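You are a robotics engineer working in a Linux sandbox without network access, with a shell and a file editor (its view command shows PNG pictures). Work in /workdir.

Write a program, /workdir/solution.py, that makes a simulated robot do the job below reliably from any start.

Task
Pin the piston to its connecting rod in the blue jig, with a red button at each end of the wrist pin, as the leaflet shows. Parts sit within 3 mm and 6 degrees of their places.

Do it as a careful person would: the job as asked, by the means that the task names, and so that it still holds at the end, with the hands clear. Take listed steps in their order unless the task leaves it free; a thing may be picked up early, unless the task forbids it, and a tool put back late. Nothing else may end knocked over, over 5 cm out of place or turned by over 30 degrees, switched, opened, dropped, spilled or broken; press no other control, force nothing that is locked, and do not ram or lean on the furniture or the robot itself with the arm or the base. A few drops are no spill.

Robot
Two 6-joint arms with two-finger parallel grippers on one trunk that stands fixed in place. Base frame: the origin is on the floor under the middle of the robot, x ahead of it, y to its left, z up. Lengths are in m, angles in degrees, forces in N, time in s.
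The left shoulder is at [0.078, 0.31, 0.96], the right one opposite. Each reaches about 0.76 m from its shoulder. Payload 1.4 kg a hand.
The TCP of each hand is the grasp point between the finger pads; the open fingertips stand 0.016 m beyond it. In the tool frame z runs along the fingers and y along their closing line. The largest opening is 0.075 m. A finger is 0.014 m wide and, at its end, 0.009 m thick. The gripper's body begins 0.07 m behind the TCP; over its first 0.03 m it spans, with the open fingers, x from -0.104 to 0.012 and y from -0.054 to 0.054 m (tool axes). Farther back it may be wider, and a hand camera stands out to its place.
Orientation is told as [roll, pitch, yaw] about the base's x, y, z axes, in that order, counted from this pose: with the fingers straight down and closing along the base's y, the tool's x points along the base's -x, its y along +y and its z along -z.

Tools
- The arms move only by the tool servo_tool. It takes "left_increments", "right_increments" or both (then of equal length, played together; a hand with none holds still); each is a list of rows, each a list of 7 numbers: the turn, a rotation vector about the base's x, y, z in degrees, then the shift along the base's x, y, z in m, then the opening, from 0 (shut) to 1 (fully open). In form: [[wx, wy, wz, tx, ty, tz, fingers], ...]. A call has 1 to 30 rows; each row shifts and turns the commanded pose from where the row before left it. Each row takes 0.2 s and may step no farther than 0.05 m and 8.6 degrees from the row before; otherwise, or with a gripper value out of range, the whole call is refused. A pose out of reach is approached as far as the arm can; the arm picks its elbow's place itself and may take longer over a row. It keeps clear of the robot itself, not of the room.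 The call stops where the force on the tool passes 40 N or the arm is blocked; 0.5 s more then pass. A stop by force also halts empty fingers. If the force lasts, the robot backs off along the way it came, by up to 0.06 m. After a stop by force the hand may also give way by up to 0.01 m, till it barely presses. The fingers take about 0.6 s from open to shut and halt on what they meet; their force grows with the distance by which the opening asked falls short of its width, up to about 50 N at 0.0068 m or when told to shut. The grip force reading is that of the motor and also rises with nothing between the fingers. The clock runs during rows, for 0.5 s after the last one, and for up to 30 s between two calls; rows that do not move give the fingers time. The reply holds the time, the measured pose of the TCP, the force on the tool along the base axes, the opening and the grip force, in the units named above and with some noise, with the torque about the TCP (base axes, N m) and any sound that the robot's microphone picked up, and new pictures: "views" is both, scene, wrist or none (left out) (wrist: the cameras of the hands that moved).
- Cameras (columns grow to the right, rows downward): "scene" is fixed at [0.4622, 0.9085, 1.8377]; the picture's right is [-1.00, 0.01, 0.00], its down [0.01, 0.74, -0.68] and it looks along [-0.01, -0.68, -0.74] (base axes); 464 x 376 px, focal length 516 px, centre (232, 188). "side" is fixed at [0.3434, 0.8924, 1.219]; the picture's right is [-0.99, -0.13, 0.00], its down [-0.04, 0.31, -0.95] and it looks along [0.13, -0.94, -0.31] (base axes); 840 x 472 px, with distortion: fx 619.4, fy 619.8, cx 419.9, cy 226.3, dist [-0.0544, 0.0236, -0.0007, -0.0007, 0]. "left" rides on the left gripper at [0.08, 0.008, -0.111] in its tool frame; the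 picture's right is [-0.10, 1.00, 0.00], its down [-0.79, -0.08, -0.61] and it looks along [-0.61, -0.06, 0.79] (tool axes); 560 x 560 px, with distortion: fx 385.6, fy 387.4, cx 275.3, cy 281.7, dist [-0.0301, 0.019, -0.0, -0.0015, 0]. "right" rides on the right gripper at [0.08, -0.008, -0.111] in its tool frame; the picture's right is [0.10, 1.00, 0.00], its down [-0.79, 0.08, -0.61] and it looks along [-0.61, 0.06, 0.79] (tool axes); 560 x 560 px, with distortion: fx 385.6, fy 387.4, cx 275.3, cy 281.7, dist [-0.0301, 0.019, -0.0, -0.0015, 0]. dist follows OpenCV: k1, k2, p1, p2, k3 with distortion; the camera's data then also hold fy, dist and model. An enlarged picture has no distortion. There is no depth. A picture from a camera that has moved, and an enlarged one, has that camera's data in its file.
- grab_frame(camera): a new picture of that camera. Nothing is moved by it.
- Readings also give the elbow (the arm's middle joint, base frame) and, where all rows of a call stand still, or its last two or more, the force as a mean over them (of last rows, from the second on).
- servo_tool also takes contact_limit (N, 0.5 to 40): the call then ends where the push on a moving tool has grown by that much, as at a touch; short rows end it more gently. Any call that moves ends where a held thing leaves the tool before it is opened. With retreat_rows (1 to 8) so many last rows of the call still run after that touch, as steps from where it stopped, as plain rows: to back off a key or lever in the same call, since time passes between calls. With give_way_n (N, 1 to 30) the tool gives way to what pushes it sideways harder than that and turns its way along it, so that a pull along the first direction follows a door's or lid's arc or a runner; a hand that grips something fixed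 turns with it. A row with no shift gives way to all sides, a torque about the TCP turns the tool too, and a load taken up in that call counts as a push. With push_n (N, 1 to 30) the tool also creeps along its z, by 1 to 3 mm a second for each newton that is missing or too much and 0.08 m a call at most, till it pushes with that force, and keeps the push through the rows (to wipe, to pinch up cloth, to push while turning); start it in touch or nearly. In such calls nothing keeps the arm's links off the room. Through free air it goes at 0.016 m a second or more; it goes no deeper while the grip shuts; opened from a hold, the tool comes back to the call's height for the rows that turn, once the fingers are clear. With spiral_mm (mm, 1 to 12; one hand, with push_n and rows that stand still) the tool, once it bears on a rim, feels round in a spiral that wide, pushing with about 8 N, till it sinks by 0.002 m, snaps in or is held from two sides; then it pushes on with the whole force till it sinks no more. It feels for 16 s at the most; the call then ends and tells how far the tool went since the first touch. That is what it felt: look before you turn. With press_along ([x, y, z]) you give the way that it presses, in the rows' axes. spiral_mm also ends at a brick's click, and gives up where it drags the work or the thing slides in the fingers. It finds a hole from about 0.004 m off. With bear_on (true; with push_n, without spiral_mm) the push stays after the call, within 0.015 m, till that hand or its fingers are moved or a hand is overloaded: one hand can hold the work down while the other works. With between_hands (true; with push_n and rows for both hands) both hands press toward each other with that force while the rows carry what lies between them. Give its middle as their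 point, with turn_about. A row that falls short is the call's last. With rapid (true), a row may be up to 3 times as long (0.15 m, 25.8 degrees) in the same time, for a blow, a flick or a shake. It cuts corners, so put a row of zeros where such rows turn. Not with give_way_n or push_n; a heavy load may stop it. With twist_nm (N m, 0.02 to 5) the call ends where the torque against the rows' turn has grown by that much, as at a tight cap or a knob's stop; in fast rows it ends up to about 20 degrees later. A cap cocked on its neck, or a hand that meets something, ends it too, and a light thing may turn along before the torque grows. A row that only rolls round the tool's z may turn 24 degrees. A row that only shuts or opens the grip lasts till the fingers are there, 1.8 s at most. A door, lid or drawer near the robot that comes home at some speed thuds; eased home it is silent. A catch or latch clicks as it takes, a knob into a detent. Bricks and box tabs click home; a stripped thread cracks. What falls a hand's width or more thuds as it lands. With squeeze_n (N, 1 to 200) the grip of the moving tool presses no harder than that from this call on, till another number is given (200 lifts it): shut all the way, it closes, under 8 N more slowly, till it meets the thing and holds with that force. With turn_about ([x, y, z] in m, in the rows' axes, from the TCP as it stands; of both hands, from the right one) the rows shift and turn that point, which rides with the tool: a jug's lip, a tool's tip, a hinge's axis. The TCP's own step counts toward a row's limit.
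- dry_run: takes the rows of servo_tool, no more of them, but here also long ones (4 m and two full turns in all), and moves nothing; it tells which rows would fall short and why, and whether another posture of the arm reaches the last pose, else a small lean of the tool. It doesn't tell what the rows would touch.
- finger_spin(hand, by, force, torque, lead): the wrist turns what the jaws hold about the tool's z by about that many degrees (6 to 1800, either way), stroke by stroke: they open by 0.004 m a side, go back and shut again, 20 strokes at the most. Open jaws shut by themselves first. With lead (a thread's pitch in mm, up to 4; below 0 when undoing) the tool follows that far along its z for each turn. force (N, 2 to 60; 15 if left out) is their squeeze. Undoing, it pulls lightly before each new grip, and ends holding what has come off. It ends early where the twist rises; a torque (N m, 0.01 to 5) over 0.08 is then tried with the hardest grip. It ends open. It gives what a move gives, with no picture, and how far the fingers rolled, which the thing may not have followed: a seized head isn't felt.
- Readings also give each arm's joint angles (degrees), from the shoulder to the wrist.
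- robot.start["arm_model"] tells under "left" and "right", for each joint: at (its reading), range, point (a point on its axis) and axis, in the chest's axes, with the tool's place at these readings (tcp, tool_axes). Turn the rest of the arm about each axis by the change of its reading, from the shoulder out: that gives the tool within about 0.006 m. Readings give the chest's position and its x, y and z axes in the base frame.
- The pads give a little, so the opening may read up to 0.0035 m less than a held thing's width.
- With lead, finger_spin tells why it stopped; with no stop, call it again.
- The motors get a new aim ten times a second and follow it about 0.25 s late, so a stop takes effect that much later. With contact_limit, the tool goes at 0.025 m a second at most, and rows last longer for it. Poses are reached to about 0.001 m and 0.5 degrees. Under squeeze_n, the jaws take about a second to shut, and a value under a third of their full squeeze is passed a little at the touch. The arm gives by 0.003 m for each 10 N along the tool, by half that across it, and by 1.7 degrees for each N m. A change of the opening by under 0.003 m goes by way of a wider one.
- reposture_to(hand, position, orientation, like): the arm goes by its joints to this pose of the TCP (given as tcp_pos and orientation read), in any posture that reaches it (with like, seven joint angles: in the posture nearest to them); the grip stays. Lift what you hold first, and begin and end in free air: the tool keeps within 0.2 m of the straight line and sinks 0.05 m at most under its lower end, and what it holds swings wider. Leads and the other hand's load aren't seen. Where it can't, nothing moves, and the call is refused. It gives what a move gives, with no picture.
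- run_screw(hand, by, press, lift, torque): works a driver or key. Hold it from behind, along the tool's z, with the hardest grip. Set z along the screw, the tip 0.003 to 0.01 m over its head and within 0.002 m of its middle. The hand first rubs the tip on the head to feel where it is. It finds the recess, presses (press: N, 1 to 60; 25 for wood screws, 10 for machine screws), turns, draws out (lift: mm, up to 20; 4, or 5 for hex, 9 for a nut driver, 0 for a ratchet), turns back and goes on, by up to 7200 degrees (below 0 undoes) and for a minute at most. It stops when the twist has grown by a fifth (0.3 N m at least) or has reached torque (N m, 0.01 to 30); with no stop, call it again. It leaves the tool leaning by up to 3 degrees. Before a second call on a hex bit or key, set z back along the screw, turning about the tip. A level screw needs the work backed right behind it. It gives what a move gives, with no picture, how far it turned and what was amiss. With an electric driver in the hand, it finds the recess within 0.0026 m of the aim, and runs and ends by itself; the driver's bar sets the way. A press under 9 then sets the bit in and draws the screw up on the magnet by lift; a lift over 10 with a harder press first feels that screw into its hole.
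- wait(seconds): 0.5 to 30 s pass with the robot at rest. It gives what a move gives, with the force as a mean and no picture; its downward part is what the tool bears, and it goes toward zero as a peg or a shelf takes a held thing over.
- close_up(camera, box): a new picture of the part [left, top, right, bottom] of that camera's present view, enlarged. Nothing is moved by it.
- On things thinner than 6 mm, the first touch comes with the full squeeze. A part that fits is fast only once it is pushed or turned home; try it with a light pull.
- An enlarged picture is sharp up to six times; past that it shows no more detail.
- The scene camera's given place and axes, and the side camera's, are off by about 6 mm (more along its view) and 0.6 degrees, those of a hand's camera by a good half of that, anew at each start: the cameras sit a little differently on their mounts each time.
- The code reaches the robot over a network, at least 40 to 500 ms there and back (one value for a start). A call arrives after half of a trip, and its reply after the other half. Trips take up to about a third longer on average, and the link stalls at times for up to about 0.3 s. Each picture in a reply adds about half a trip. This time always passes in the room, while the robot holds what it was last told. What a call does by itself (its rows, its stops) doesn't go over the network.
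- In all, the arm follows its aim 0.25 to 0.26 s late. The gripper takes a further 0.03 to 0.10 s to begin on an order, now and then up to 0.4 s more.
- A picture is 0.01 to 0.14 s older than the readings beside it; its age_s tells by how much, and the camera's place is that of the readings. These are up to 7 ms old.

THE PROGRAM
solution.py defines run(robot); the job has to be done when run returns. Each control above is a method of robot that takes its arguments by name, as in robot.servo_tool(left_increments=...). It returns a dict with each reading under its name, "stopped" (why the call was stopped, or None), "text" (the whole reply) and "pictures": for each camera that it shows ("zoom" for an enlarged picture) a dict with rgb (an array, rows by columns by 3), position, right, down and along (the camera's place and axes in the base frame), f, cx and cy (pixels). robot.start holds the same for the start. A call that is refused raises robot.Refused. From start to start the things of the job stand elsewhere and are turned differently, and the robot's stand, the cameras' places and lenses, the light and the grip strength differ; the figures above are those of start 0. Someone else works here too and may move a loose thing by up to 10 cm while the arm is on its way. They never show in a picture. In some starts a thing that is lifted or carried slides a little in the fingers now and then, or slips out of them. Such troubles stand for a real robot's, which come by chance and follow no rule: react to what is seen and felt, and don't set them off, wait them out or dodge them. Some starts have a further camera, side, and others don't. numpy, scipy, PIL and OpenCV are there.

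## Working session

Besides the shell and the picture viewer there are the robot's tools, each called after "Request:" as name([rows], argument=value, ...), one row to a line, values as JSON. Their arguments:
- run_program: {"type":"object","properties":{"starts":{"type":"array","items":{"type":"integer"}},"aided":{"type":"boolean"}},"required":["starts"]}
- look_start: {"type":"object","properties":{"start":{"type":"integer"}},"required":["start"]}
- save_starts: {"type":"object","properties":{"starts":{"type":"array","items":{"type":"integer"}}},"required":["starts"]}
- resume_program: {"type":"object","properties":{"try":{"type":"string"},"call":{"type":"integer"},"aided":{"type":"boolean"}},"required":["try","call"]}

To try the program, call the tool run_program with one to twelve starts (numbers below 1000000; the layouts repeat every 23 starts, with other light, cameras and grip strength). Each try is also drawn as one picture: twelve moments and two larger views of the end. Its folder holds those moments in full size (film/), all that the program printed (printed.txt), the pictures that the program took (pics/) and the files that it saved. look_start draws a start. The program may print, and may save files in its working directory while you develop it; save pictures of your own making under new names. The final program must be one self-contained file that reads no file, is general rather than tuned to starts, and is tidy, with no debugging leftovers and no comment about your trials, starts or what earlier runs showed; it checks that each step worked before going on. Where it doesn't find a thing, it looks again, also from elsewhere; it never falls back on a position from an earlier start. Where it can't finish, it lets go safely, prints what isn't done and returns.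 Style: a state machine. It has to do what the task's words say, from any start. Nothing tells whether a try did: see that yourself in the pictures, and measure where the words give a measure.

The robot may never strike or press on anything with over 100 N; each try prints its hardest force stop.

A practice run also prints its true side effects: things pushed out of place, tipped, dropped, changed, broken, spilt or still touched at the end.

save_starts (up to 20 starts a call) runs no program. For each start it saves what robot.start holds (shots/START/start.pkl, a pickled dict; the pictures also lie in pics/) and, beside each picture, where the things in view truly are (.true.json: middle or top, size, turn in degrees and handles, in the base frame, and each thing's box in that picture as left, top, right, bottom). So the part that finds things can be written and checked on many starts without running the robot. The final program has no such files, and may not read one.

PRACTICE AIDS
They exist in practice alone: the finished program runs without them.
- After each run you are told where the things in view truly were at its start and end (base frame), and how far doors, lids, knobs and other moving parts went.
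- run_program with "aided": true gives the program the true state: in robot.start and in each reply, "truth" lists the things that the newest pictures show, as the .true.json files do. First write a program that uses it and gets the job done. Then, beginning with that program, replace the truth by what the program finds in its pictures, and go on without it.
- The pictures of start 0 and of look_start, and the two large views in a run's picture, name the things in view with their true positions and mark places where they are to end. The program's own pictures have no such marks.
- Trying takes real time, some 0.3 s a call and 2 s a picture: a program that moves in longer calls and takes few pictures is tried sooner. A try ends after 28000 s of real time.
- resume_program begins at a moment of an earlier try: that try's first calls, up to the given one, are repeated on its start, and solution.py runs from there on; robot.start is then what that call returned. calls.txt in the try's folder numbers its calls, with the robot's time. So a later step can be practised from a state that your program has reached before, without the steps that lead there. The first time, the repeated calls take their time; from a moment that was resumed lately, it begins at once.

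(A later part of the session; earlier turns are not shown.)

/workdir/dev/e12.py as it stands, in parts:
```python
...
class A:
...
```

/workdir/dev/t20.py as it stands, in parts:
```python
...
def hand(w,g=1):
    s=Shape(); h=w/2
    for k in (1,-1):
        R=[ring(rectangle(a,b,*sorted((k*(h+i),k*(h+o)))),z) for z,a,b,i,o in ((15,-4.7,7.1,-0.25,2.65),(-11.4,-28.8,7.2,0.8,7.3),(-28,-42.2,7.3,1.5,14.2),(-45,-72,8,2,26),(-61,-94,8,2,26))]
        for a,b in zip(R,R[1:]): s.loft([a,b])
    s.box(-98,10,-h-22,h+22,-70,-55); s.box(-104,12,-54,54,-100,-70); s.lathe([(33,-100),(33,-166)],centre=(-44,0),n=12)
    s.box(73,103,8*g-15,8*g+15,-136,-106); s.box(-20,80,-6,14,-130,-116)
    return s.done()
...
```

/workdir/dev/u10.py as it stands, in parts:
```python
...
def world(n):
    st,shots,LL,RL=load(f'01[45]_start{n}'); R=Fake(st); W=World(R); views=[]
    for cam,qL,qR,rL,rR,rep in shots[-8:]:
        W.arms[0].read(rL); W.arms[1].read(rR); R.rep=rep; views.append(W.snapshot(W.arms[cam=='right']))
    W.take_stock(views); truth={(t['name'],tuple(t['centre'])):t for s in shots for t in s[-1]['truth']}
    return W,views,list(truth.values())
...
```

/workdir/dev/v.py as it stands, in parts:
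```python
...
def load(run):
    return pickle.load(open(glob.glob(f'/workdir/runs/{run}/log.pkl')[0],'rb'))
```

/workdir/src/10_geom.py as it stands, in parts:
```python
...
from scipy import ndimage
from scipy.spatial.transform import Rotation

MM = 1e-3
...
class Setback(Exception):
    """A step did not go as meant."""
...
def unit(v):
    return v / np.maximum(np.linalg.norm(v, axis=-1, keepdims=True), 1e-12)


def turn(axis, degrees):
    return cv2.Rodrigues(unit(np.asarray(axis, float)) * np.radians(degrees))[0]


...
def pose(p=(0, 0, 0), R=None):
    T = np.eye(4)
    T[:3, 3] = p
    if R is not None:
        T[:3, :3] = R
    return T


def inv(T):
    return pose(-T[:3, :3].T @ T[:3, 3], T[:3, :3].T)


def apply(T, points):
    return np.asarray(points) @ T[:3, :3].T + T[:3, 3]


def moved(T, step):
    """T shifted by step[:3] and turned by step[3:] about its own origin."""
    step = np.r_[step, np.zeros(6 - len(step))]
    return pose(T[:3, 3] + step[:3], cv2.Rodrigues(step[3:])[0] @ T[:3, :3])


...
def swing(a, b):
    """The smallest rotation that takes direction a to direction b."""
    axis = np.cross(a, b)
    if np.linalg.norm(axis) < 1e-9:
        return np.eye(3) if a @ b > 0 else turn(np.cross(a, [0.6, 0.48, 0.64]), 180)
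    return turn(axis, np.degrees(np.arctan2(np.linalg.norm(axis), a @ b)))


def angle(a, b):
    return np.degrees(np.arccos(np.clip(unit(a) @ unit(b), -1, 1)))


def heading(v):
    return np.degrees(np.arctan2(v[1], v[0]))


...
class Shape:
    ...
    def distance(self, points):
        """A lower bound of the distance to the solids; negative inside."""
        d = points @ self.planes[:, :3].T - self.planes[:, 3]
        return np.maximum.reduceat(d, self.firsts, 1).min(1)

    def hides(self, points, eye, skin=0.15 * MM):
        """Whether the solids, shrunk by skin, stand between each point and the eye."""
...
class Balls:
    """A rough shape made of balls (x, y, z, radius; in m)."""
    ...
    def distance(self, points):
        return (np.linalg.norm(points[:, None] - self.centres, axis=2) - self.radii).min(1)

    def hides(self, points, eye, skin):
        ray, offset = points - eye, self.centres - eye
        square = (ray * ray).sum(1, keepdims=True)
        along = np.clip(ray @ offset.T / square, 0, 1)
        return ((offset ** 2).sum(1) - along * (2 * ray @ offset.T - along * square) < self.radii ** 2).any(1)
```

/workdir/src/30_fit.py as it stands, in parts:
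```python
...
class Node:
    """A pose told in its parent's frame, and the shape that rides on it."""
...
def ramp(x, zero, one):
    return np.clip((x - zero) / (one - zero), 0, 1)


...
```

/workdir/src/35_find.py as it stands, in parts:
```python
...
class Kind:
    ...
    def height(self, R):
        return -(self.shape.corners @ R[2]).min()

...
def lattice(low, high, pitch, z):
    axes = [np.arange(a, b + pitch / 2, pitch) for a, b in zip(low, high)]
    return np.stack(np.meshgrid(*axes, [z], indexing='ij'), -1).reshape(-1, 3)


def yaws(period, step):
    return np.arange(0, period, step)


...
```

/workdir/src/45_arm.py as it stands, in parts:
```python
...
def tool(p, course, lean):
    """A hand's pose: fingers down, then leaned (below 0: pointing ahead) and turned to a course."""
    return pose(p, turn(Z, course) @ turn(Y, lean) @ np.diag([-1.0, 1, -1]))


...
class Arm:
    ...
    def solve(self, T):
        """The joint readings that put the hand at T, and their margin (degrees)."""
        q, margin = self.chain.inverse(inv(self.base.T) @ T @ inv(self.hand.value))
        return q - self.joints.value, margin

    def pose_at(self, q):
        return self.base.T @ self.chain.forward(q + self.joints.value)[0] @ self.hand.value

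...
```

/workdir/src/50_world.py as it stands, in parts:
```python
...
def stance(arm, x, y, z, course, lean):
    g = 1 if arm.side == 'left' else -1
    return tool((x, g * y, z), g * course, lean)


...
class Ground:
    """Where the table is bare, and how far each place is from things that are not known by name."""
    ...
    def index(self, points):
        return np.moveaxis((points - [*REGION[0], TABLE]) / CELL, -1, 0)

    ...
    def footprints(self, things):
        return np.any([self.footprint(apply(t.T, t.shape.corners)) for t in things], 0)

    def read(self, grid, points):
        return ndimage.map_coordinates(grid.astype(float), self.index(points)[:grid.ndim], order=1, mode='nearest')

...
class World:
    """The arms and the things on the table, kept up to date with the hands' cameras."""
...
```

View /workdir/pics/det_103.png

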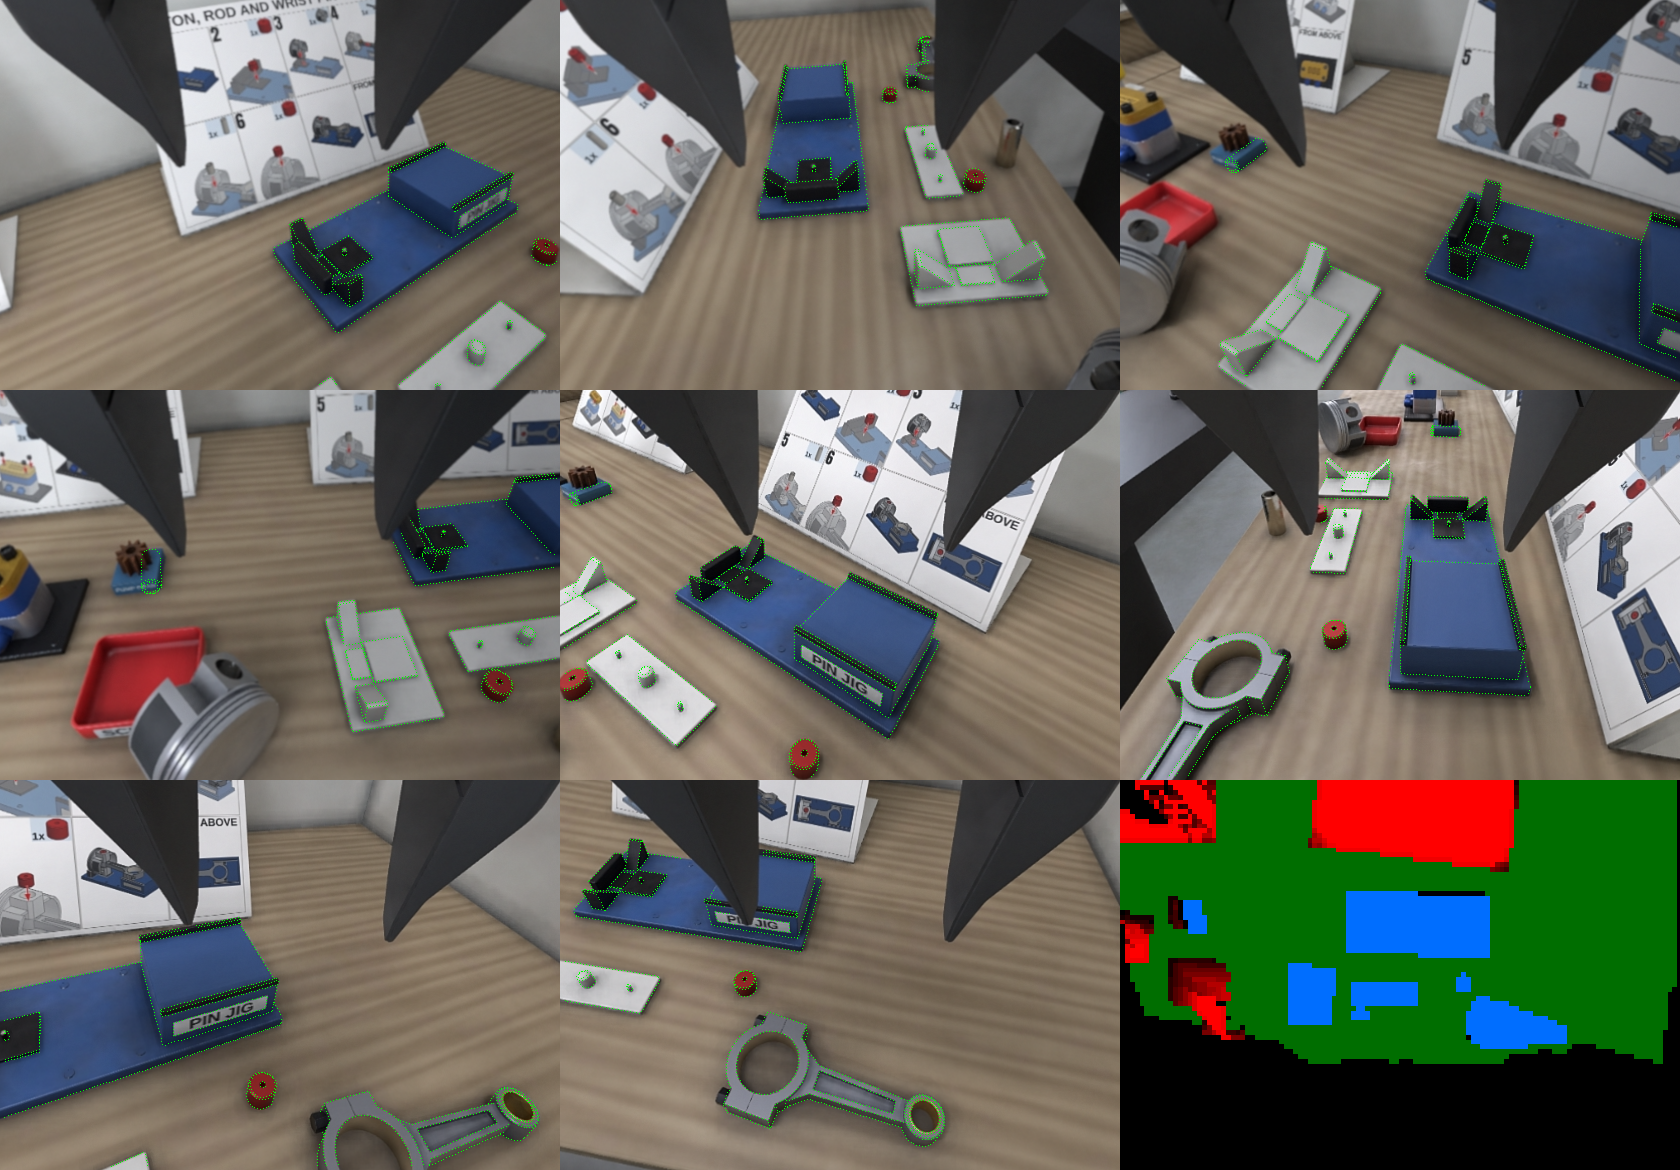

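```bash
cd /workdir; cat dev/e12.py; ls runs/015_start92; cat runs/015_start92/calls.txt | head -20; ls pics | head -50
```

```text
import pickle
class A:
    def __init__(s,robot,side):
        s.robot,s.side,s.K=robot,side,Chain(robot.start,side); s.read(robot.start); s.aim=s.q.copy()
        s.play=np.radians([0.35,1.1,1.1,0.9,0.7,0.6]); s.hi=s.play/2; s.lo=-s.play/2; s.log=[]
    def read(s,r): s.r=r; s.q=np.radians(np.array(r[s.side+'_joint angles'])[s.K.live])
    def send(s,qs,tag,des,**kw):
        Ts=[s.K.forward(q)[0] for q in [s.aim,*qs]]; G=[gap(a,b) for a,b in zip(Ts,Ts[1:])]; q0=s.q
        rows=[[*map(float,np.degrees(g[3:])),*map(float,g[:3]),1.0] for g in G]
        for i in range(0,len(rows),30): s.read(s.robot.servo_tool(**{s.side+'_increments':rows[i:i+30]},give_way_n=30,**kw))
        s.aim=qs[-1]; lead=s.aim-s.q; m=s.q-q0; e=np.radians(0.15)
        hi=np.where(m>e,lead,np.where(m<-e,lead+s.play,np.maximum(s.hi,lead))); lo=np.where(m<-e,lead,np.where(m>e,lead-s.play,np.minimum(s.lo,lead)))
        s.hi,s.lo=hi,lo
        s.log.append((tag,des,s.aim,s.q,s.r['t'],s.r['stopped'],s.r[s.side+'_contact_force']))
    def go(s,T,tag='go',step=0.03,ease=True):
        q=s.K.inverse(T)[0]; e=q-s.q; tol=np.radians(0.07)
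        lead=np.where(e>tol,s.hi,np.where(e<-tol,s.lo,s.aim-q))
        g=gap(s.K.forward(s.q)[0],T); n=int(np.ceil(max(np.linalg.norm(g[:3])/step,np.abs(e).max()/0.09,np.linalg.norm(g[3:])/0.09)*(1.5 if ease else 1)))
        u=np.arange(1,n+1)/n; u=u*u*(3-2*u) if ease else u
        s.send([s.q+e*k+lead for k in u],tag,q)
    def fine(s,T,tag,force=0):
        gain,scale,least,mode=s.var; half=np.radians([0.2,0.65,0.55,0.55,0.42,0.3])
        q=s.K.inverse(T)[0]; d=q-s.des; e=q-s.q; want=d+gain*(e-d); s.des=q
        if mode:
            H,p,a=s.K.forward(s.q); J=np.vstack([np.cross(a,H[:3,3]-p).T,a.T])/np.array([0.0005,0.0005,0.002,0.02,0.02,0.02])[:,None]
            ready=(s.aim-s.q-s.mid)/half; best=(1e9,)
            for use in itertools.product((0,1),repeat=6):
                use=np.array(use,bool); x=np.zeros(6); y=J@want
                if use.any(): A_=J[:,use]; x[use]=np.linalg.solve(A_.T@A_+np.eye(use.sum())/0.02**2,A_.T@(y+J[:,~use]@(0*x[~use]))+want[use]/0.02**2)
                noise=use*np.where(ready*np.sign(x)>0.6,0.5,1.0)*np.radians([0.12,0.2,0.25,0.25,0.2,0.2])*(1 if mode==1 else 1.5)
                c=((J@x-y)**2).sum()+((J*noise)**2).sum()+((q-s.q-x)**2).sum()/0.012**2
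                if c<best[0]: best=(c,x)
            want=best[1]; tol=1e-9
        else: tol=np.radians(0.07)
        end=np.where(abs(want)>tol,s.q+want+s.mid+np.sign(want)*half*scale,s.aim)
        n=max(least,int(np.ceil(np.linalg.norm(s.err(T)[:3])/0.005))); q0=s.q
        s.send(np.linspace(s.aim,end,n+1)[1:],tag,q)
        m=s.q-q0; lead=s.aim-s.q
        s.mid=np.where(abs(m)>np.radians(0.15),s.mid+0.5*(lead-np.sign(m)*half-s.mid),np.where((abs(want)>tol)&(abs(m)<0.001),s.mid+np.sign(want)*np.radians(0.08),s.mid))
    def err(s,T): return gap(T,s.K.forward(s.q)[0])
def tool(p,h,lean): return pose(p,turn(Z,h)@turn(Y,lean)@np.diag([-1.,1,-1]))
def run(robot):
    L,R=A(robot,'left'),A(robot,'right'); shots=[]
    def shot(c): shots.append((c,L.q,R.q,L.r,R.r,robot.grab_frame(camera=c)))
    L.go(tool([0.22,0.42,1.02],0,-5)); R.go(tool([0.22,-0.42,1.02],0,-5))
    for c in robot.start['pictures']:
        if c in ('scene','side'): shot(c)
    for a,g,views in ((L,1,[(0.36,0.22,1.02,-25,-28),(0.47,0.33,0.98,-85,-22),(0.34,0.08,0.99,35,-22),(0.28,0.30,1.02,0,-12)]),(R,-1,[(0.36,-0.14,1.02,25,-28),(0.47,-0.25,0.98,85,-22),(0.34,-0.05,0.99,-35,-22),(0.28,-0.22,1.02,0,-12)])):
        for x,y,z,h,lean in views: a.go(tool([x,y,z],h,lean)); shot(a.side)
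        a.go(tool([0.22,0.42*g,1.02],0,-5))
    rng=np.random.default_rng(int(1e4*abs(robot.start['left_tcp_pos'][0]))); P=tool([0.52,0.1,0.875],-25,-35); L.go(moved(P,[0,0,0.04]))
    L.mid=(L.hi+L.lo)/2
    for v in rng.permutation(6):
        L.var=[(0.5,1,1,0),(0.5,1,3,0),(0.7,0.75,2,0),(0.5,1,2,1),(0.8,0.8,3,1),(0.8,1,2,2)][v]
        T=moved(P,np.r_[rng.normal(0,0.004,2),0.012])
        L.des=L.q; L.fine(moved(T,[0,0,0.025]),'up',1)
        for h in (12,4,0): L.fine(moved(T,[0,0,h*MM]),'near')
        T=moved(T,np.r_[rng.normal(0,0.002,2),0])
        for i in range(6):
            L.fine(T,f'v{v}fine{i}')
            if np.linalg.norm(L.err(T)[:2])<0.0007: break
        for i in range(1,5): L.fine(moved(T,[0,0,-0.003*i]),f'v{v}down{i}')
    pickle.dump((robot.start,shots,L.log,R.log),open('log.pkl','wb'))
calls.txt
film
film.png
log.pkl
pics
printed.txt
solution.py
1 1.7 s servo_tool
2 5.3 s servo_tool
3 5.4 s grab_frame
4 5.5 s grab_frame
5 8.9 s servo_tool
6 9.1 s grab_frame
7 14.6 s servo_tool
8 14.6 s grab_frame
9 21.3 s servo_tool
10 25.6 s servo_tool
11 25.7 s grab_frame
12 30.8 s servo_tool
13 30.8 s grab_frame
14 33.4 s servo_tool
15 37.6 s servo_tool
16 37.7 s grab_frame
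17 43.3 s servo_tool
18 43.4 s grab_frame
19 50.0 s servo_tool
20 54.0 s servo_tool
a.png
b.png
det_100.png
det_101.png
det_102.png
det_103.png
det_92.png
det_93.png
det_94.png
det_95.png
det_96.png
det_97.png
det_98.png
det_99.png
p13.png
p2.png
p9.png
scenes.png
scenes2.png
```

```bash
cd /workdir; cat > src/60_plan.py <<'EOF'


# ---------------------------------------------------------------- grips and routes

class Grip:
    """The hand's pose in a thing's frame, and the thing's width between the fingers (mm)."""

    def __init__(self, T, width, cost=0.0):
        self.T, self.width, self.cost = T, width, cost
        self.opening = min(round(width + 16), FULL_OPENING)


def pinch(contact, closing, pointing, depth, width, cost):
    """The grip whose fingertips reach depth beyond a point midway between the pads."""
    return Grip(pose((contact + (depth - 16) * pointing) * MM, np.c_[np.cross(closing, pointing), closing, pointing]), width, cost)


def fan(contact, closing, depth, width, slants, cost=0.0):
    """Grips from above, slanted about the closing line, with the hand either way round."""
    return [pinch(np.array(contact), g * closing, turn(closing, a) @ -Z, depth, width, cost + (a / 60) ** 2) for a in slants for g in (1, -1)]


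def plug_grips(lowest):
    """Grips on a round part that leave it free below the level lowest."""
    grips = []
    for a in (0, 15, 25, 35, 45, 55, 70, 90):
        s, c = np.sin(np.radians(a)), np.cos(np.radians(a))
        depth = np.clip(7 * c / max(s, 0.1), 6, 12)
        grips += fan((0, 0, lowest + depth * c + 7 * s), Y, depth, 23.3, [a])
    return grips


def slants(most):
    return np.arange(-most, most + 1, 10)


GRIPS = {BUTTON: plug_grips(-3), PIN: plug_grips(11),
         PISTON: fan((-9.5, 0, 26), X, 12, 57.4, slants(60)) + fan((2, 0, 43), Y, 7, 38.2, range(0, 61, 10), 2),
         ROD: fan((90, 0, 2), Y, 8, 24.7, slants(40)) + fan((149.2, -37, 3), X, 8, 49.6, range(0, 41, 10), 3)
         + fan((149.2, 37, 3), X, 8, 49.6, range(0, -41, -10), 3)}
LYING = [(turn(Y, 90), yaws(180, 30), 4)]
PARKING = {BUTTON: [(FLAT, [0], 0), (turn(Y, 15), yaws(360, 45), 2)] + LYING, PIN: [(FLAT, [0], 0)] + LYING,
           PISTON: [(turn(X, roll), yaws(360, 30), roll > 0) for roll in (0, 65, 90, 115)], ROD: [(FLAT, yaws(360, 20), 0)]}
HOVER = 0.05


def nearest(kind, T, goal):
    """The pose that looks the same as goal and is turned least from T."""
    if len(kind.twins) > 2:
        return pose(goal[:3, 3], swing(T[:3, 2], np.sign(T[:3, 2] @ goal[:3, 2]) * goal[:3, 2]) @ T[:3, :3])
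    return max(goal @ kind.twins, key=lambda twin: np.trace(twin.T[:3, :3] @ T[:3, :3]))


def backed(T, distance):
    """A hand's pose drawn back and up."""
    return moved(T, distance * unit(Z - T[:3, 2]))


def overlap(balls, others):
    """The least distance between two sets of balls."""
    return (cdist(balls[:, :3], others[:, :3]) - balls[:, 3:] - others[:, 3]).min()


class Planner:
    """Chooses grips, places to change grip, places to look from and ways between them."""

    def __init__(self, world):
        self.world = world

    def clearance(self, balls, skip=()):
        """How far the balls stay from the table and from what stands on it."""
        points, radii = balls[:, :3], balls[:, 3]
        least = min((points[:, 2] - radii).min() - TABLE + 0.002, (self.world.ground.distance(points) - radii).min())
        for thing in self.world.things:
            near = np.linalg.norm(points - apply(thing.T, thing.shape.middle), axis=1) - radii < thing.shape.radius + min(least, 0.04)
            if near.any() and thing not in skip:
                least = min(least, (thing.distance(points[near]) - radii[near]).min())
        return least

    def bulk(self, arm, q):
        """Balls on the arm and on what it holds."""
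        if arm.held is None:
            return arm.balls(q)
        corners = arm.held.shape.corners
        corners = apply(arm.pose_at(q) @ arm.held.value, corners[::1 + len(corners) // 70])
        return np.vstack([np.c_[corners, np.zeros(len(corners))], arm.balls(q)])

    # ------------------------------------------------------------ from grip to grip

    def parking(self, thing):
        """Poses on bare table in which the thing could be put down, with their costs."""
        kind, ground = thing.kind, self.world.ground
        free = ground.bare & ground.open & ~ground.footprints([t for t in self.world.things if t is not thing])
        room = ndimage.distance_transform_edt(np.pad(free, 1))[1:-1, 1:-1] * CELL
        cells, spots = lattice(*REGION, CELL, TABLE), []
        ease = np.minimum(room.ravel() - min(kind.shape.radius, 0.06), 0.06) - 0.1 * abs(cells[:, 0] - 0.42) - 0.03 * abs(cells[:, 1])
        ease[(room.ravel() < min(kind.shape.radius, 0.045) + 0.02) | (cells[:, 0] > 0.66)] = -np.inf
        while len(spots) < 14 and ease.max() > -np.inf:
            spots.append(cells[ease.argmax()])
            ease[np.linalg.norm(cells - spots[-1], axis=1) < 0.07] = -np.inf
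        stops, corners = [], kind.shape.corners[::1 + len(kind.shape.corners) // 60]
        for spot, (rest, turns, cost) in itertools.product(spots, PARKING[kind]):
            for yaw in turns:
                R = turn(Z, yaw) @ rest
                T = pose(spot - R @ kind.shape.middle * [1, 1, 0] + kind.height(R) * Z, R)
                margin = ground.read(room, apply(T, corners)).min()
                if margin > 0.018:
                    stops.append((T, cost + 60 * max(0.05 - margin, 0)))
        return stops

    def cramp(self, arm, thing, T, width, shifts):
        """The cost of having the hand at T and at some shifts from it, for want of room."""
        q, margins = arm.solve(np.array([backed(T, HOVER), backed(T, 0.02)] + [moved(T, shift) for shift in shifts]))
        if margins.min() < 2:
            return np.inf
        least = min(self.clearance(arm.balls(joints, width), [thing]) - spare for joints, spare in zip(q, [0.008, 0.003] + [0] * len(shifts)))
        return np.inf if least < -0.002 else 6 * ramp(least, 0.008, -0.002) ** 2

    def route(self, thing, goal, entry, shunned=()):
        """The easiest legs (arm, grip, pose taken at, pose left at) that bring a thing to its goal.

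        It comes in from the shift entry. If an arm holds it, the first leg keeps that grip."""
        arms, kind, grips = self.world.arms, thing.kind, list(GRIPS[thing.kind])
        holder = next((arm for arm in arms if arm.held is thing), None)
        if holder:
            grips.append(Grip(inv(thing.value), holder.width))
        poses, fees = (np.array(column) for column in zip((thing.T, 0), (goal, 0), *self.parking(thing)))
        hands = kind.twins @ np.array([grip.T for grip in grips])[:, None]
        margins = np.array([[arm.solve(T @ hands)[1] for arm in arms] for T in poses])
        slope = (poses[:, None, None, 2] * hands[..., 2]).sum(-1)
        costs = 4 * ramp(margins, 20, 3) ** 2 + np.array([grip.cost for grip in grips])[:, None] + fees[:, None, None, None]
        costs[(margins < 3) | (slope[:, None] > -0.3)] = np.inf
        checked = np.zeros(costs.shape, bool)
        if holder:
            costs[:, :, -1] += np.where(np.array(arms) == holder, 0, np.inf)[:, None]
            costs[0], checked[0] = np.inf, True
            costs[0, arms.index(holder), -1, 0] = 0
        for arm, T in shunned:
            costs[0, arms.index(arm)] += 4 * (np.abs(thing.T @ hands - T).max((2, 3)) < 0.2)
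        best = costs.min(3).reshape(len(poses), -1)
        for _ in range(3000):
            legs = self.cheapest(best, bool(holder))
            visits = [(stop, *divmod(hold, len(grips))) for start, end, hold in legs for stop in (start, end)]
            visits = [(*visit, costs[visit].argmin()) for visit in visits]
            fresh = [visit for visit in visits if not checked[visit]]
            if not fresh:
                return [(arms[a], grips[g], poses[i] @ kind.twins[k], poses[j] @ kind.twins[m])
                        for (i, a, g, k), (j, _, _, m) in zip(visits[::2], visits[1::2])]
            for visit in fresh:
                stop, a, g, k = visit
                width, shifts = (grips[g].width + 10, [entry, 0 * Z]) if stop == 1 else (grips[g].opening, [0 * Z])
                costs[visit] += self.cramp(arms[a], thing, poses[stop] @ hands[g, k], width, shifts)
                checked[visit], best[stop, a * len(grips) + g] = True, costs[stop, a, g].min()
        raise Setback(f'no way was found to bring the {kind.name} to its place')

    @staticmethod
    def cheapest(costs, held):
        """Legs (from stop, to stop, hold) from stop 0 to stop 1, given the cost of each hold at each stop."""
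        reached, history, totals = np.r_[0, np.full(len(costs) - 1, np.inf)], [], []
        for _ in range(5):
            taking = reached[:, None] + costs
            leaving = taking.min(0) + costs + 6
            history.append((taking, leaving))
            reached = leaving.min(1)
            totals.append(reached[1])
            reached[:2] = np.inf
            if min(totals) < reached.min(initial=np.inf) + 6:
                break
        if min(totals) == np.inf:
            raise Setback('no grip that is within reach leads to the jig')
        legs, end = [], 1
        for taking, leaving in history[np.argmin(totals)::-1]:
            hold = leaving[end].argmin()
            legs.insert(0, (taking[:, hold].argmin(), end, hold))
            end = legs[0][0]
        return legs

    # ------------------------------------------------------------ from place to place

    def way(self, arm, goal):
        """Joint positions that lead to goal, and by how much they fall short of the room wanted."""
        other, ends, options = self.world.other(arm), np.array([arm.q, goal]), [[goal]]
        poses = [arm.pose_at(q) for q in ends]
        tucked = arm.solve(stance(arm, *REST))[0] * [0, 1, 1, 1, 1, 0]
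        for rise in (0.03, 0.07, 0.12, 0.18):
            top = max(T[2, 3] for T in poses) + rise - 0.03
            raised, margins = arm.solve(np.array([moved(T, np.clip(top - T[2, 3], rise / 2, 0.16) * Z) for T in poses]))
            first, last = np.where(margins[:, None] > 2, raised, ends)
            options += [[first, last, goal], [first, *(tucked + q * [1, 0, 0, 0, 0, 0] for q in ends), last, goal]]
        blocker, outcomes = self.bulk(other, other.q), []

        def room(q):
            balls = self.bulk(arm, q)
            return min(self.clearance(balls, [arm.held]), overlap(balls, blocker) - 0.015)

        spare = np.array([room(q) for q in ends])
        for stations in sorted(options, key=len):
            stations, lack = np.array([arm.q, *stations]), 0.0
            path = np.vstack([np.linspace(a, b, 2 + int(abs(b - a).max() / 0.06))[1:] for a, b in zip(stations, stations[1:])])
            for q in path:
                wanted = min(0.028, *(spare - 0.003 + 0.06 * abs(q - ends).max(1)))
                lack = max(lack, wanted - room(q))
                if lack > min([0.05] + [o[1] for o in outcomes]):
                    break
            outcomes.append((list(stations[1:]), lack))
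            if lack == 0:
                break
        return min(outcomes, key=lambda outcome: outcome[1])

    def lookout(self, arm, points, busy=(), shunned=()):
        """Joint positions from which the arm's camera sees the points well, beside the other arm's busy positions."""
        other, focus = self.world.other(arm), points.mean(0)
        blockers = [self.bulk(other, q) for q in busy or [other.q]]
        screens = [Node(pose(), Balls(other.balls(q)[-65:])) for q in busy] + [Node(other.pose_at(q), other.hand.shape) for q in busy]
        screens += [thing for thing in self.world.things if thing is not other.held]
        spots = np.array(list(itertools.product(yaws(360, 15), (22, 32, 44, 58), (0.24, 0.29, 0.36, 0.45))))
        sights = np.array([turn(Z, course) @ turn(Y, dip) @ X for course, dip, _ in spots])
        poses = np.array([tool((0, 0, 0), course, dip - 70) for course, dip, _ in spots])
        eyes = focus - sights * spots[:, 2:]
        poses[:, :3, 3] = eyes - poses[:, :3, :3] @ arm.camera.value[:3, 3]
        joints, margins = arm.solve(poses)
        costs = 4 * spots[:, 2] + spots[:, 1] / 80 + ramp(margins, 15, 4) + 0.15 * abs(joints - arm.q).max(1) + np.where(margins < 4, np.inf, 0)
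        for eye in [apply(other.pose_at(q), other.camera.value[:3, 3]) for q in busy[-1:]] + list(shunned):
            costs += 2.5 * (sights @ unit(focus - eye)) ** 2
        best, choice = np.inf, None
        for i in np.argsort(costs):
            if costs[i] >= best:
                break
            balls = arm.balls(joints[i], FULL_OPENING)
            if self.clearance(balls) > 0.03 and min(overlap(balls, blocker) for blocker in blockers) > 0.05:
                line = np.linspace(eyes[i], focus, 12)[:-2]
                hidden = np.any([screen.hides(points, eyes[i], 0.0) for screen in screens], 0).mean()
                cost = costs[i] + 3 * hidden + 3 * (self.world.ground.distance(line).min() < 0.005)
                if cost < best:
                    best, choice = cost, joints[i]
        return choice
EOF
sed -i 's/^from scipy.spatial.transform import Rotation/from scipy.spatial.distance import cdist\nfrom scipy.spatial.transform import Rotation/' src/10_geom.py
cat > dev/w1.py <<'EOF'
exec(open('/workdir/dev/v.py').read())
class Fake:
    def __init__(s,st): s.start=st
ST=load('014_start100')[0]
KINDS={k.name:k for k in (JIG,CRADLE,STRIP,PISTON,ROD,PIN,BUTTON)}
def saved(n):
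    W=World(Fake(ST)); th,g=pickle.load(open(f'/workdir/dev/world_{n}.pkl','rb'))
    for name,T in th: W.add(KINDS[name],T)
    W.ground=Ground.__new__(Ground); W.ground.__dict__=g
    return W
def tell(T):
    z=T[:3,2]; return '(%.2f %.2f lean %.0f to %.0f, cam %s)'%(T[0,3],T[1,3],angle(z,-Z),heading(z),'low' if T[2,0]<0 else 'high')
if __name__=='__main__':
  for n in map(int,sys.argv[1:]):
    W=saved(n); P=Planner(W); J=W.jig.T; print(n,'peg',J[:2,3])
    B=W.all(BUTTON)
    for things,z,entry,dz in ((B[:1],24,20*Z,0),(W.all(PISTON),64.8,25*Z,0),(W.all(ROD),63.7,50*X,0),(W.all(PIN),64.5,45*Z,40),(B[1:],105,10*Z,13)):
        if not things: continue
        th=things[0]; t=time.time()
        try:
            legs=P.route(th,J@pose((z+dz)*MM*Z),J[:3,:3]@entry*MM)
            print('  ',th.kind.name,'%.1fs'%(time.time()-t),' | '.join(f'{a.side[0]} w{g.width:.0f} {tell(A@g.T)}->{tell(Bp@g.T)}' for a,g,A,Bp in legs))
        except Setback as e: print('  ',th.kind.name,'%.1fs'%(time.time()-t),e,th.p)
        th.value=J@pose(z*MM*Z)
EOF
export OMP_NUM_THREADS=1; timeout 500 python3 dev/w1.py 92 93 94 95 96 97 98 99 100 101 102 103
```

```text
92 peg [0.611 0.03 ]
   button 2.8s r w23 (0.38 -0.01 lean 47 to 33, cam low)->(0.61 0.03 lean 45 to 30, cam low)
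   piston 1.6s r w57 (0.49 0.09 lean 44 to 91, cam low)->(0.42 -0.15 lean 20 to -0, cam low) | l w57 (0.42 -0.15 lean 40 to -0, cam low)->(0.61 0.04 lean 40 to 0, cam low)
   rod 1.0s r w25 (0.49 -0.31 lean 0 to 89, cam high)->(0.49 -0.31 lean 0 to 0, cam high) | r w50 (0.43 -0.27 lean 20 to -90, cam low)->(0.57 -0.12 lean 20 to 0, cam low)
   pin 2.6s l w23 (0.59 0.41 lean 30 to 10, cam low)->(0.38 0.53 lean 55 to -45, cam high) | l w23 (0.39 0.52 lean 45 to -45, cam low)->(0.61 0.03 lean 45 to -30, cam low)
   button 3.1s l w23 (0.36 0.05 lean 48 to -25, cam low)->(0.61 0.03 lean 45 to -30, cam low)
93 peg [0.614 0.122]
   button 1.8s l w23 (0.62 0.22 lean 30 to -18, cam low)->(0.61 0.12 lean 25 to -16, cam low)
   piston 1.6s l w57 (0.45 0.34 lean 10 to -133, cam high)->(0.59 0.36 lean 10 to -60, cam high) | l w57 (0.59 0.36 lean 30 to -60, cam low)->(0.61 0.13 lean 30 to -1, cam low)
   rod 1.2s r w25 (0.54 -0.24 lean 1 to 64, cam high)->(0.49 -0.32 lean 0 to 0, cam high) | r w50 (0.44 -0.37 lean 30 to -10, cam low)->(0.57 -0.03 lean 30 to -1, cam low)
   pin 1.7s l w23 (0.52 0.08 lean 35 to -86, cam low)->(0.61 0.12 lean 35 to -31, cam low)
   button 2.6s l w23 (0.41 0.01 lean 38 to -0, cam low)->(0.61 0.12 lean 35 to -31, cam low)
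94 peg [0.615 0.034]
   button 1.6s l w23 (0.45 -0.07 lean 19 to -84, cam low)->(0.61 0.04 lean 45 to -29, cam low)
   piston 2.0s l w57 (0.45 0.28 lean 30 to 113, cam high)->(0.41 -0.15 lean 60 to -120, cam low) | r w57 (0.41 -0.15 lean 50 to 60, cam low)->(0.61 0.04 lean 50 to 1, cam low)
   rod 0.5s r w50 (0.57 -0.37 lean 20 to 46, cam low)->(0.58 -0.12 lean 20 to 1, cam low)
   pin 1.7s l w23 (0.56 0.14 lean 44 to -91, cam low)->(0.61 0.04 lean 45 to -29, cam low)
   button 2.7s l w23 (0.40 0.09 lean 49 to -1, cam low)->(0.61 0.04 lean 45 to -29, cam low)
95 peg [0.562 0.078]
   button 2.2s l w23 (0.33 0.00 lean 24 to 3, cam low)->(0.56 0.08 lean 25 to -30, cam low)
   piston 1.7s l w57 (0.55 0.23 lean 45 to 23, cam low)->(0.57 0.32 lean 30 to -60, cam high) | l w57 (0.57 0.32 lean 20 to -60, cam low)->(0.56 0.09 lean 20 to -0, cam low)
   rod 0.7s r w25 (0.37 -0.17 lean 40 to 99, cam low)->(0.56 -0.02 lean 40 to 90, cam low)
   pin 2.3s l w23 (0.47 0.08 lean 25 to -84, cam low)->(0.56 0.08 lean 25 to -30, cam low)
   button 3.0s l w23 (0.33 0.17 lean 27 to -108, cam low)->(0.56 0.08 lean 25 to -30, cam low)
96 peg [0.6   0.071]
   button 2.0s l w23 (0.55 0.20 lean 39 to 26, cam low)->(0.60 0.07 lean 35 to -31, cam low)
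   piston 1.8s l w57 (0.46 0.27 lean 29 to 96, cam low)->(0.60 0.08 lean 30 to -1, cam low)
   rod 0.6s r w50 (0.35 -0.11 lean 20 to -64, cam low)->(0.56 -0.08 lean 20 to -1, cam low)
   pin 1.3s l w23 (0.39 0.11 lean 35 to -109, cam low)->(0.60 0.07 lean 35 to -31, cam low)
   button 2.4s l w23 (0.48 0.10 lean 39 to -1, cam low)->(0.60 0.07 lean 35 to -31, cam low)
97 peg [0.559 0.081]
   button 2.2s l w23 (0.36 -0.08 lean 26 to -107, cam low)->(0.56 0.08 lean 25 to -29, cam low)
   piston 1.7s no grip that is within reach leads to the jig [0.416 0.382 0.766]
   rod 0.6s r w50 (0.52 -0.26 lean 20 to 91, cam low)->(0.52 -0.07 lean 20 to 1, cam low)
   pin 3.7s no grip that is within reach leads to the jig [0.609 0.071 0.735]
   button 3.3s l w23 (0.30 0.04 lean 21 to 24, cam low)->(0.56 0.08 lean 25 to -29, cam low)
98 peg [0.567 0.023]
   button 3.5s r w23 (0.33 0.05 lean 42 to 142, cam low)->(0.56 0.02 lean 45 to 30, cam low)
   piston 1.3s l w57 (0.51 0.21 lean 14 to -74, cam low)->(0.34 -0.09 lean 20 to -90, cam low) | r w57 (0.34 -0.09 lean 40 to 90, cam low)->(0.56 0.03 lean 40 to -0, cam low)
   rod 0.4s r w25 (0.40 -0.21 lean 20 to 75, cam high)->(0.57 -0.07 lean 20 to 90, cam high)
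   button 2.9s l w23 (0.38 0.03 lean 18 to -165, cam high)->(0.56 0.03 lean 70 to -30, cam low)
99 peg [0.558 0.179]
   button 2.4s l w23 (0.46 0.05 lean 18 to 27, cam low)->(0.56 0.18 lean 15 to -15, cam low)
   piston 1.6s l w57 (0.51 0.35 lean 20 to 91, cam low)->(0.56 0.19 lean 20 to 0, cam low)
   rod 0.6s l w25 (0.37 -0.09 lean 31 to -15, cam low)->(0.56 0.09 lean 30 to -90, cam low)
   pin 1.9s l w23 (0.32 0.10 lean 15 to -124, cam low)->(0.56 0.18 lean 15 to -45, cam low)
   button 4.0s l w23 (0.45 0.22 lean 35 to -53, cam low)->(0.56 0.18 lean 25 to -30, cam low)
100 peg [0.52  0.073]
   button 2.5s l w23 (0.49 0.20 lean 4 to -22, cam low)->(0.52 0.07 lean 0 to 0, cam high)
   piston 1.7s l w57 (0.37 0.32 lean 30 to 124, cam high)->(0.42 -0.28 lean 60 to -90, cam low) | r w57 (0.42 -0.28 lean 40 to 90, cam low)->(0.52 0.08 lean 40 to -1, cam low)
   rod 0.6s r w25 (0.35 -0.12 lean 30 to 26, cam low)->(0.52 -0.02 lean 30 to 89, cam low)
   pin 2.8s l w23 (0.43 0.09 lean 15 to -87, cam low)->(0.52 0.07 lean 15 to -46, cam low)
   button 4.3s l w23 (0.41 0.00 lean 13 to -41, cam low)->(0.52 0.07 lean 35 to -31, cam low)
101 peg [0.622 0.026]
   button 1.9s l w23 (0.51 -0.08 lean 39 to -2, cam low)->(0.62 0.03 lean 35 to -30, cam low)
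   piston 1.5s l w57 (0.41 0.24 lean 40 to -71, cam low)->(0.62 0.04 lean 40 to 0, cam low)
   rod 0.5s r w50 (0.50 -0.32 lean 20 to 36, cam low)->(0.58 -0.12 lean 20 to 0, cam low)
   pin 1.6s l w23 (0.39 -0.03 lean 45 to -120, cam low)->(0.62 0.03 lean 45 to -30, cam low)
   button 2.8s l w23 (0.37 0.05 lean 48 to -32, cam low)->(0.62 0.03 lean 45 to -30, cam low)
102 peg [0.565 0.021]
   button 2.2s l w23 (0.36 -0.13 lean 27 to 2, cam low)->(0.56 0.02 lean 25 to -30, cam low)
   piston 1.8s r w38 (0.38 0.25 lean 50 to 88, cam low)->(0.56 0.01 lean 40 to 90, cam high)
   rod 0.6s r w25 (0.47 -0.35 lean 40 to 52, cam low)->(0.56 -0.07 lean 40 to 90, cam low)
   pin 13.0s l w23 (0.55 0.40 lean 12 to 18, cam low)->(0.35 0.30 lean 20 to -60, cam low) | l w23 (0.35 0.30 lean 35 to -60, cam high)->(0.56 0.03 lean 55 to -30, cam low)
   button 2.5s r w23 (0.32 0.06 lean 30 to 122, cam low)->(0.56 0.02 lean 35 to 30, cam low)
103 peg [0.506 0.071]
   button 1.9s l w23 (0.38 -0.11 lean 2 to 9, cam high)->(0.51 0.07 lean 0 to 0, cam high)
   rod 0.6s r w25 (0.29 -0.21 lean 20 to -99, cam high)->(0.50 -0.02 lean 20 to 89, cam high)
   pin 1.2s no grip that is within reach leads to the jig [0.522 0.451 0.737]
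   button 1.9s l w23 (0.32 0.11 lean 13 to 174, cam high)->(0.51 0.07 lean 15 to 44, cam high)
```

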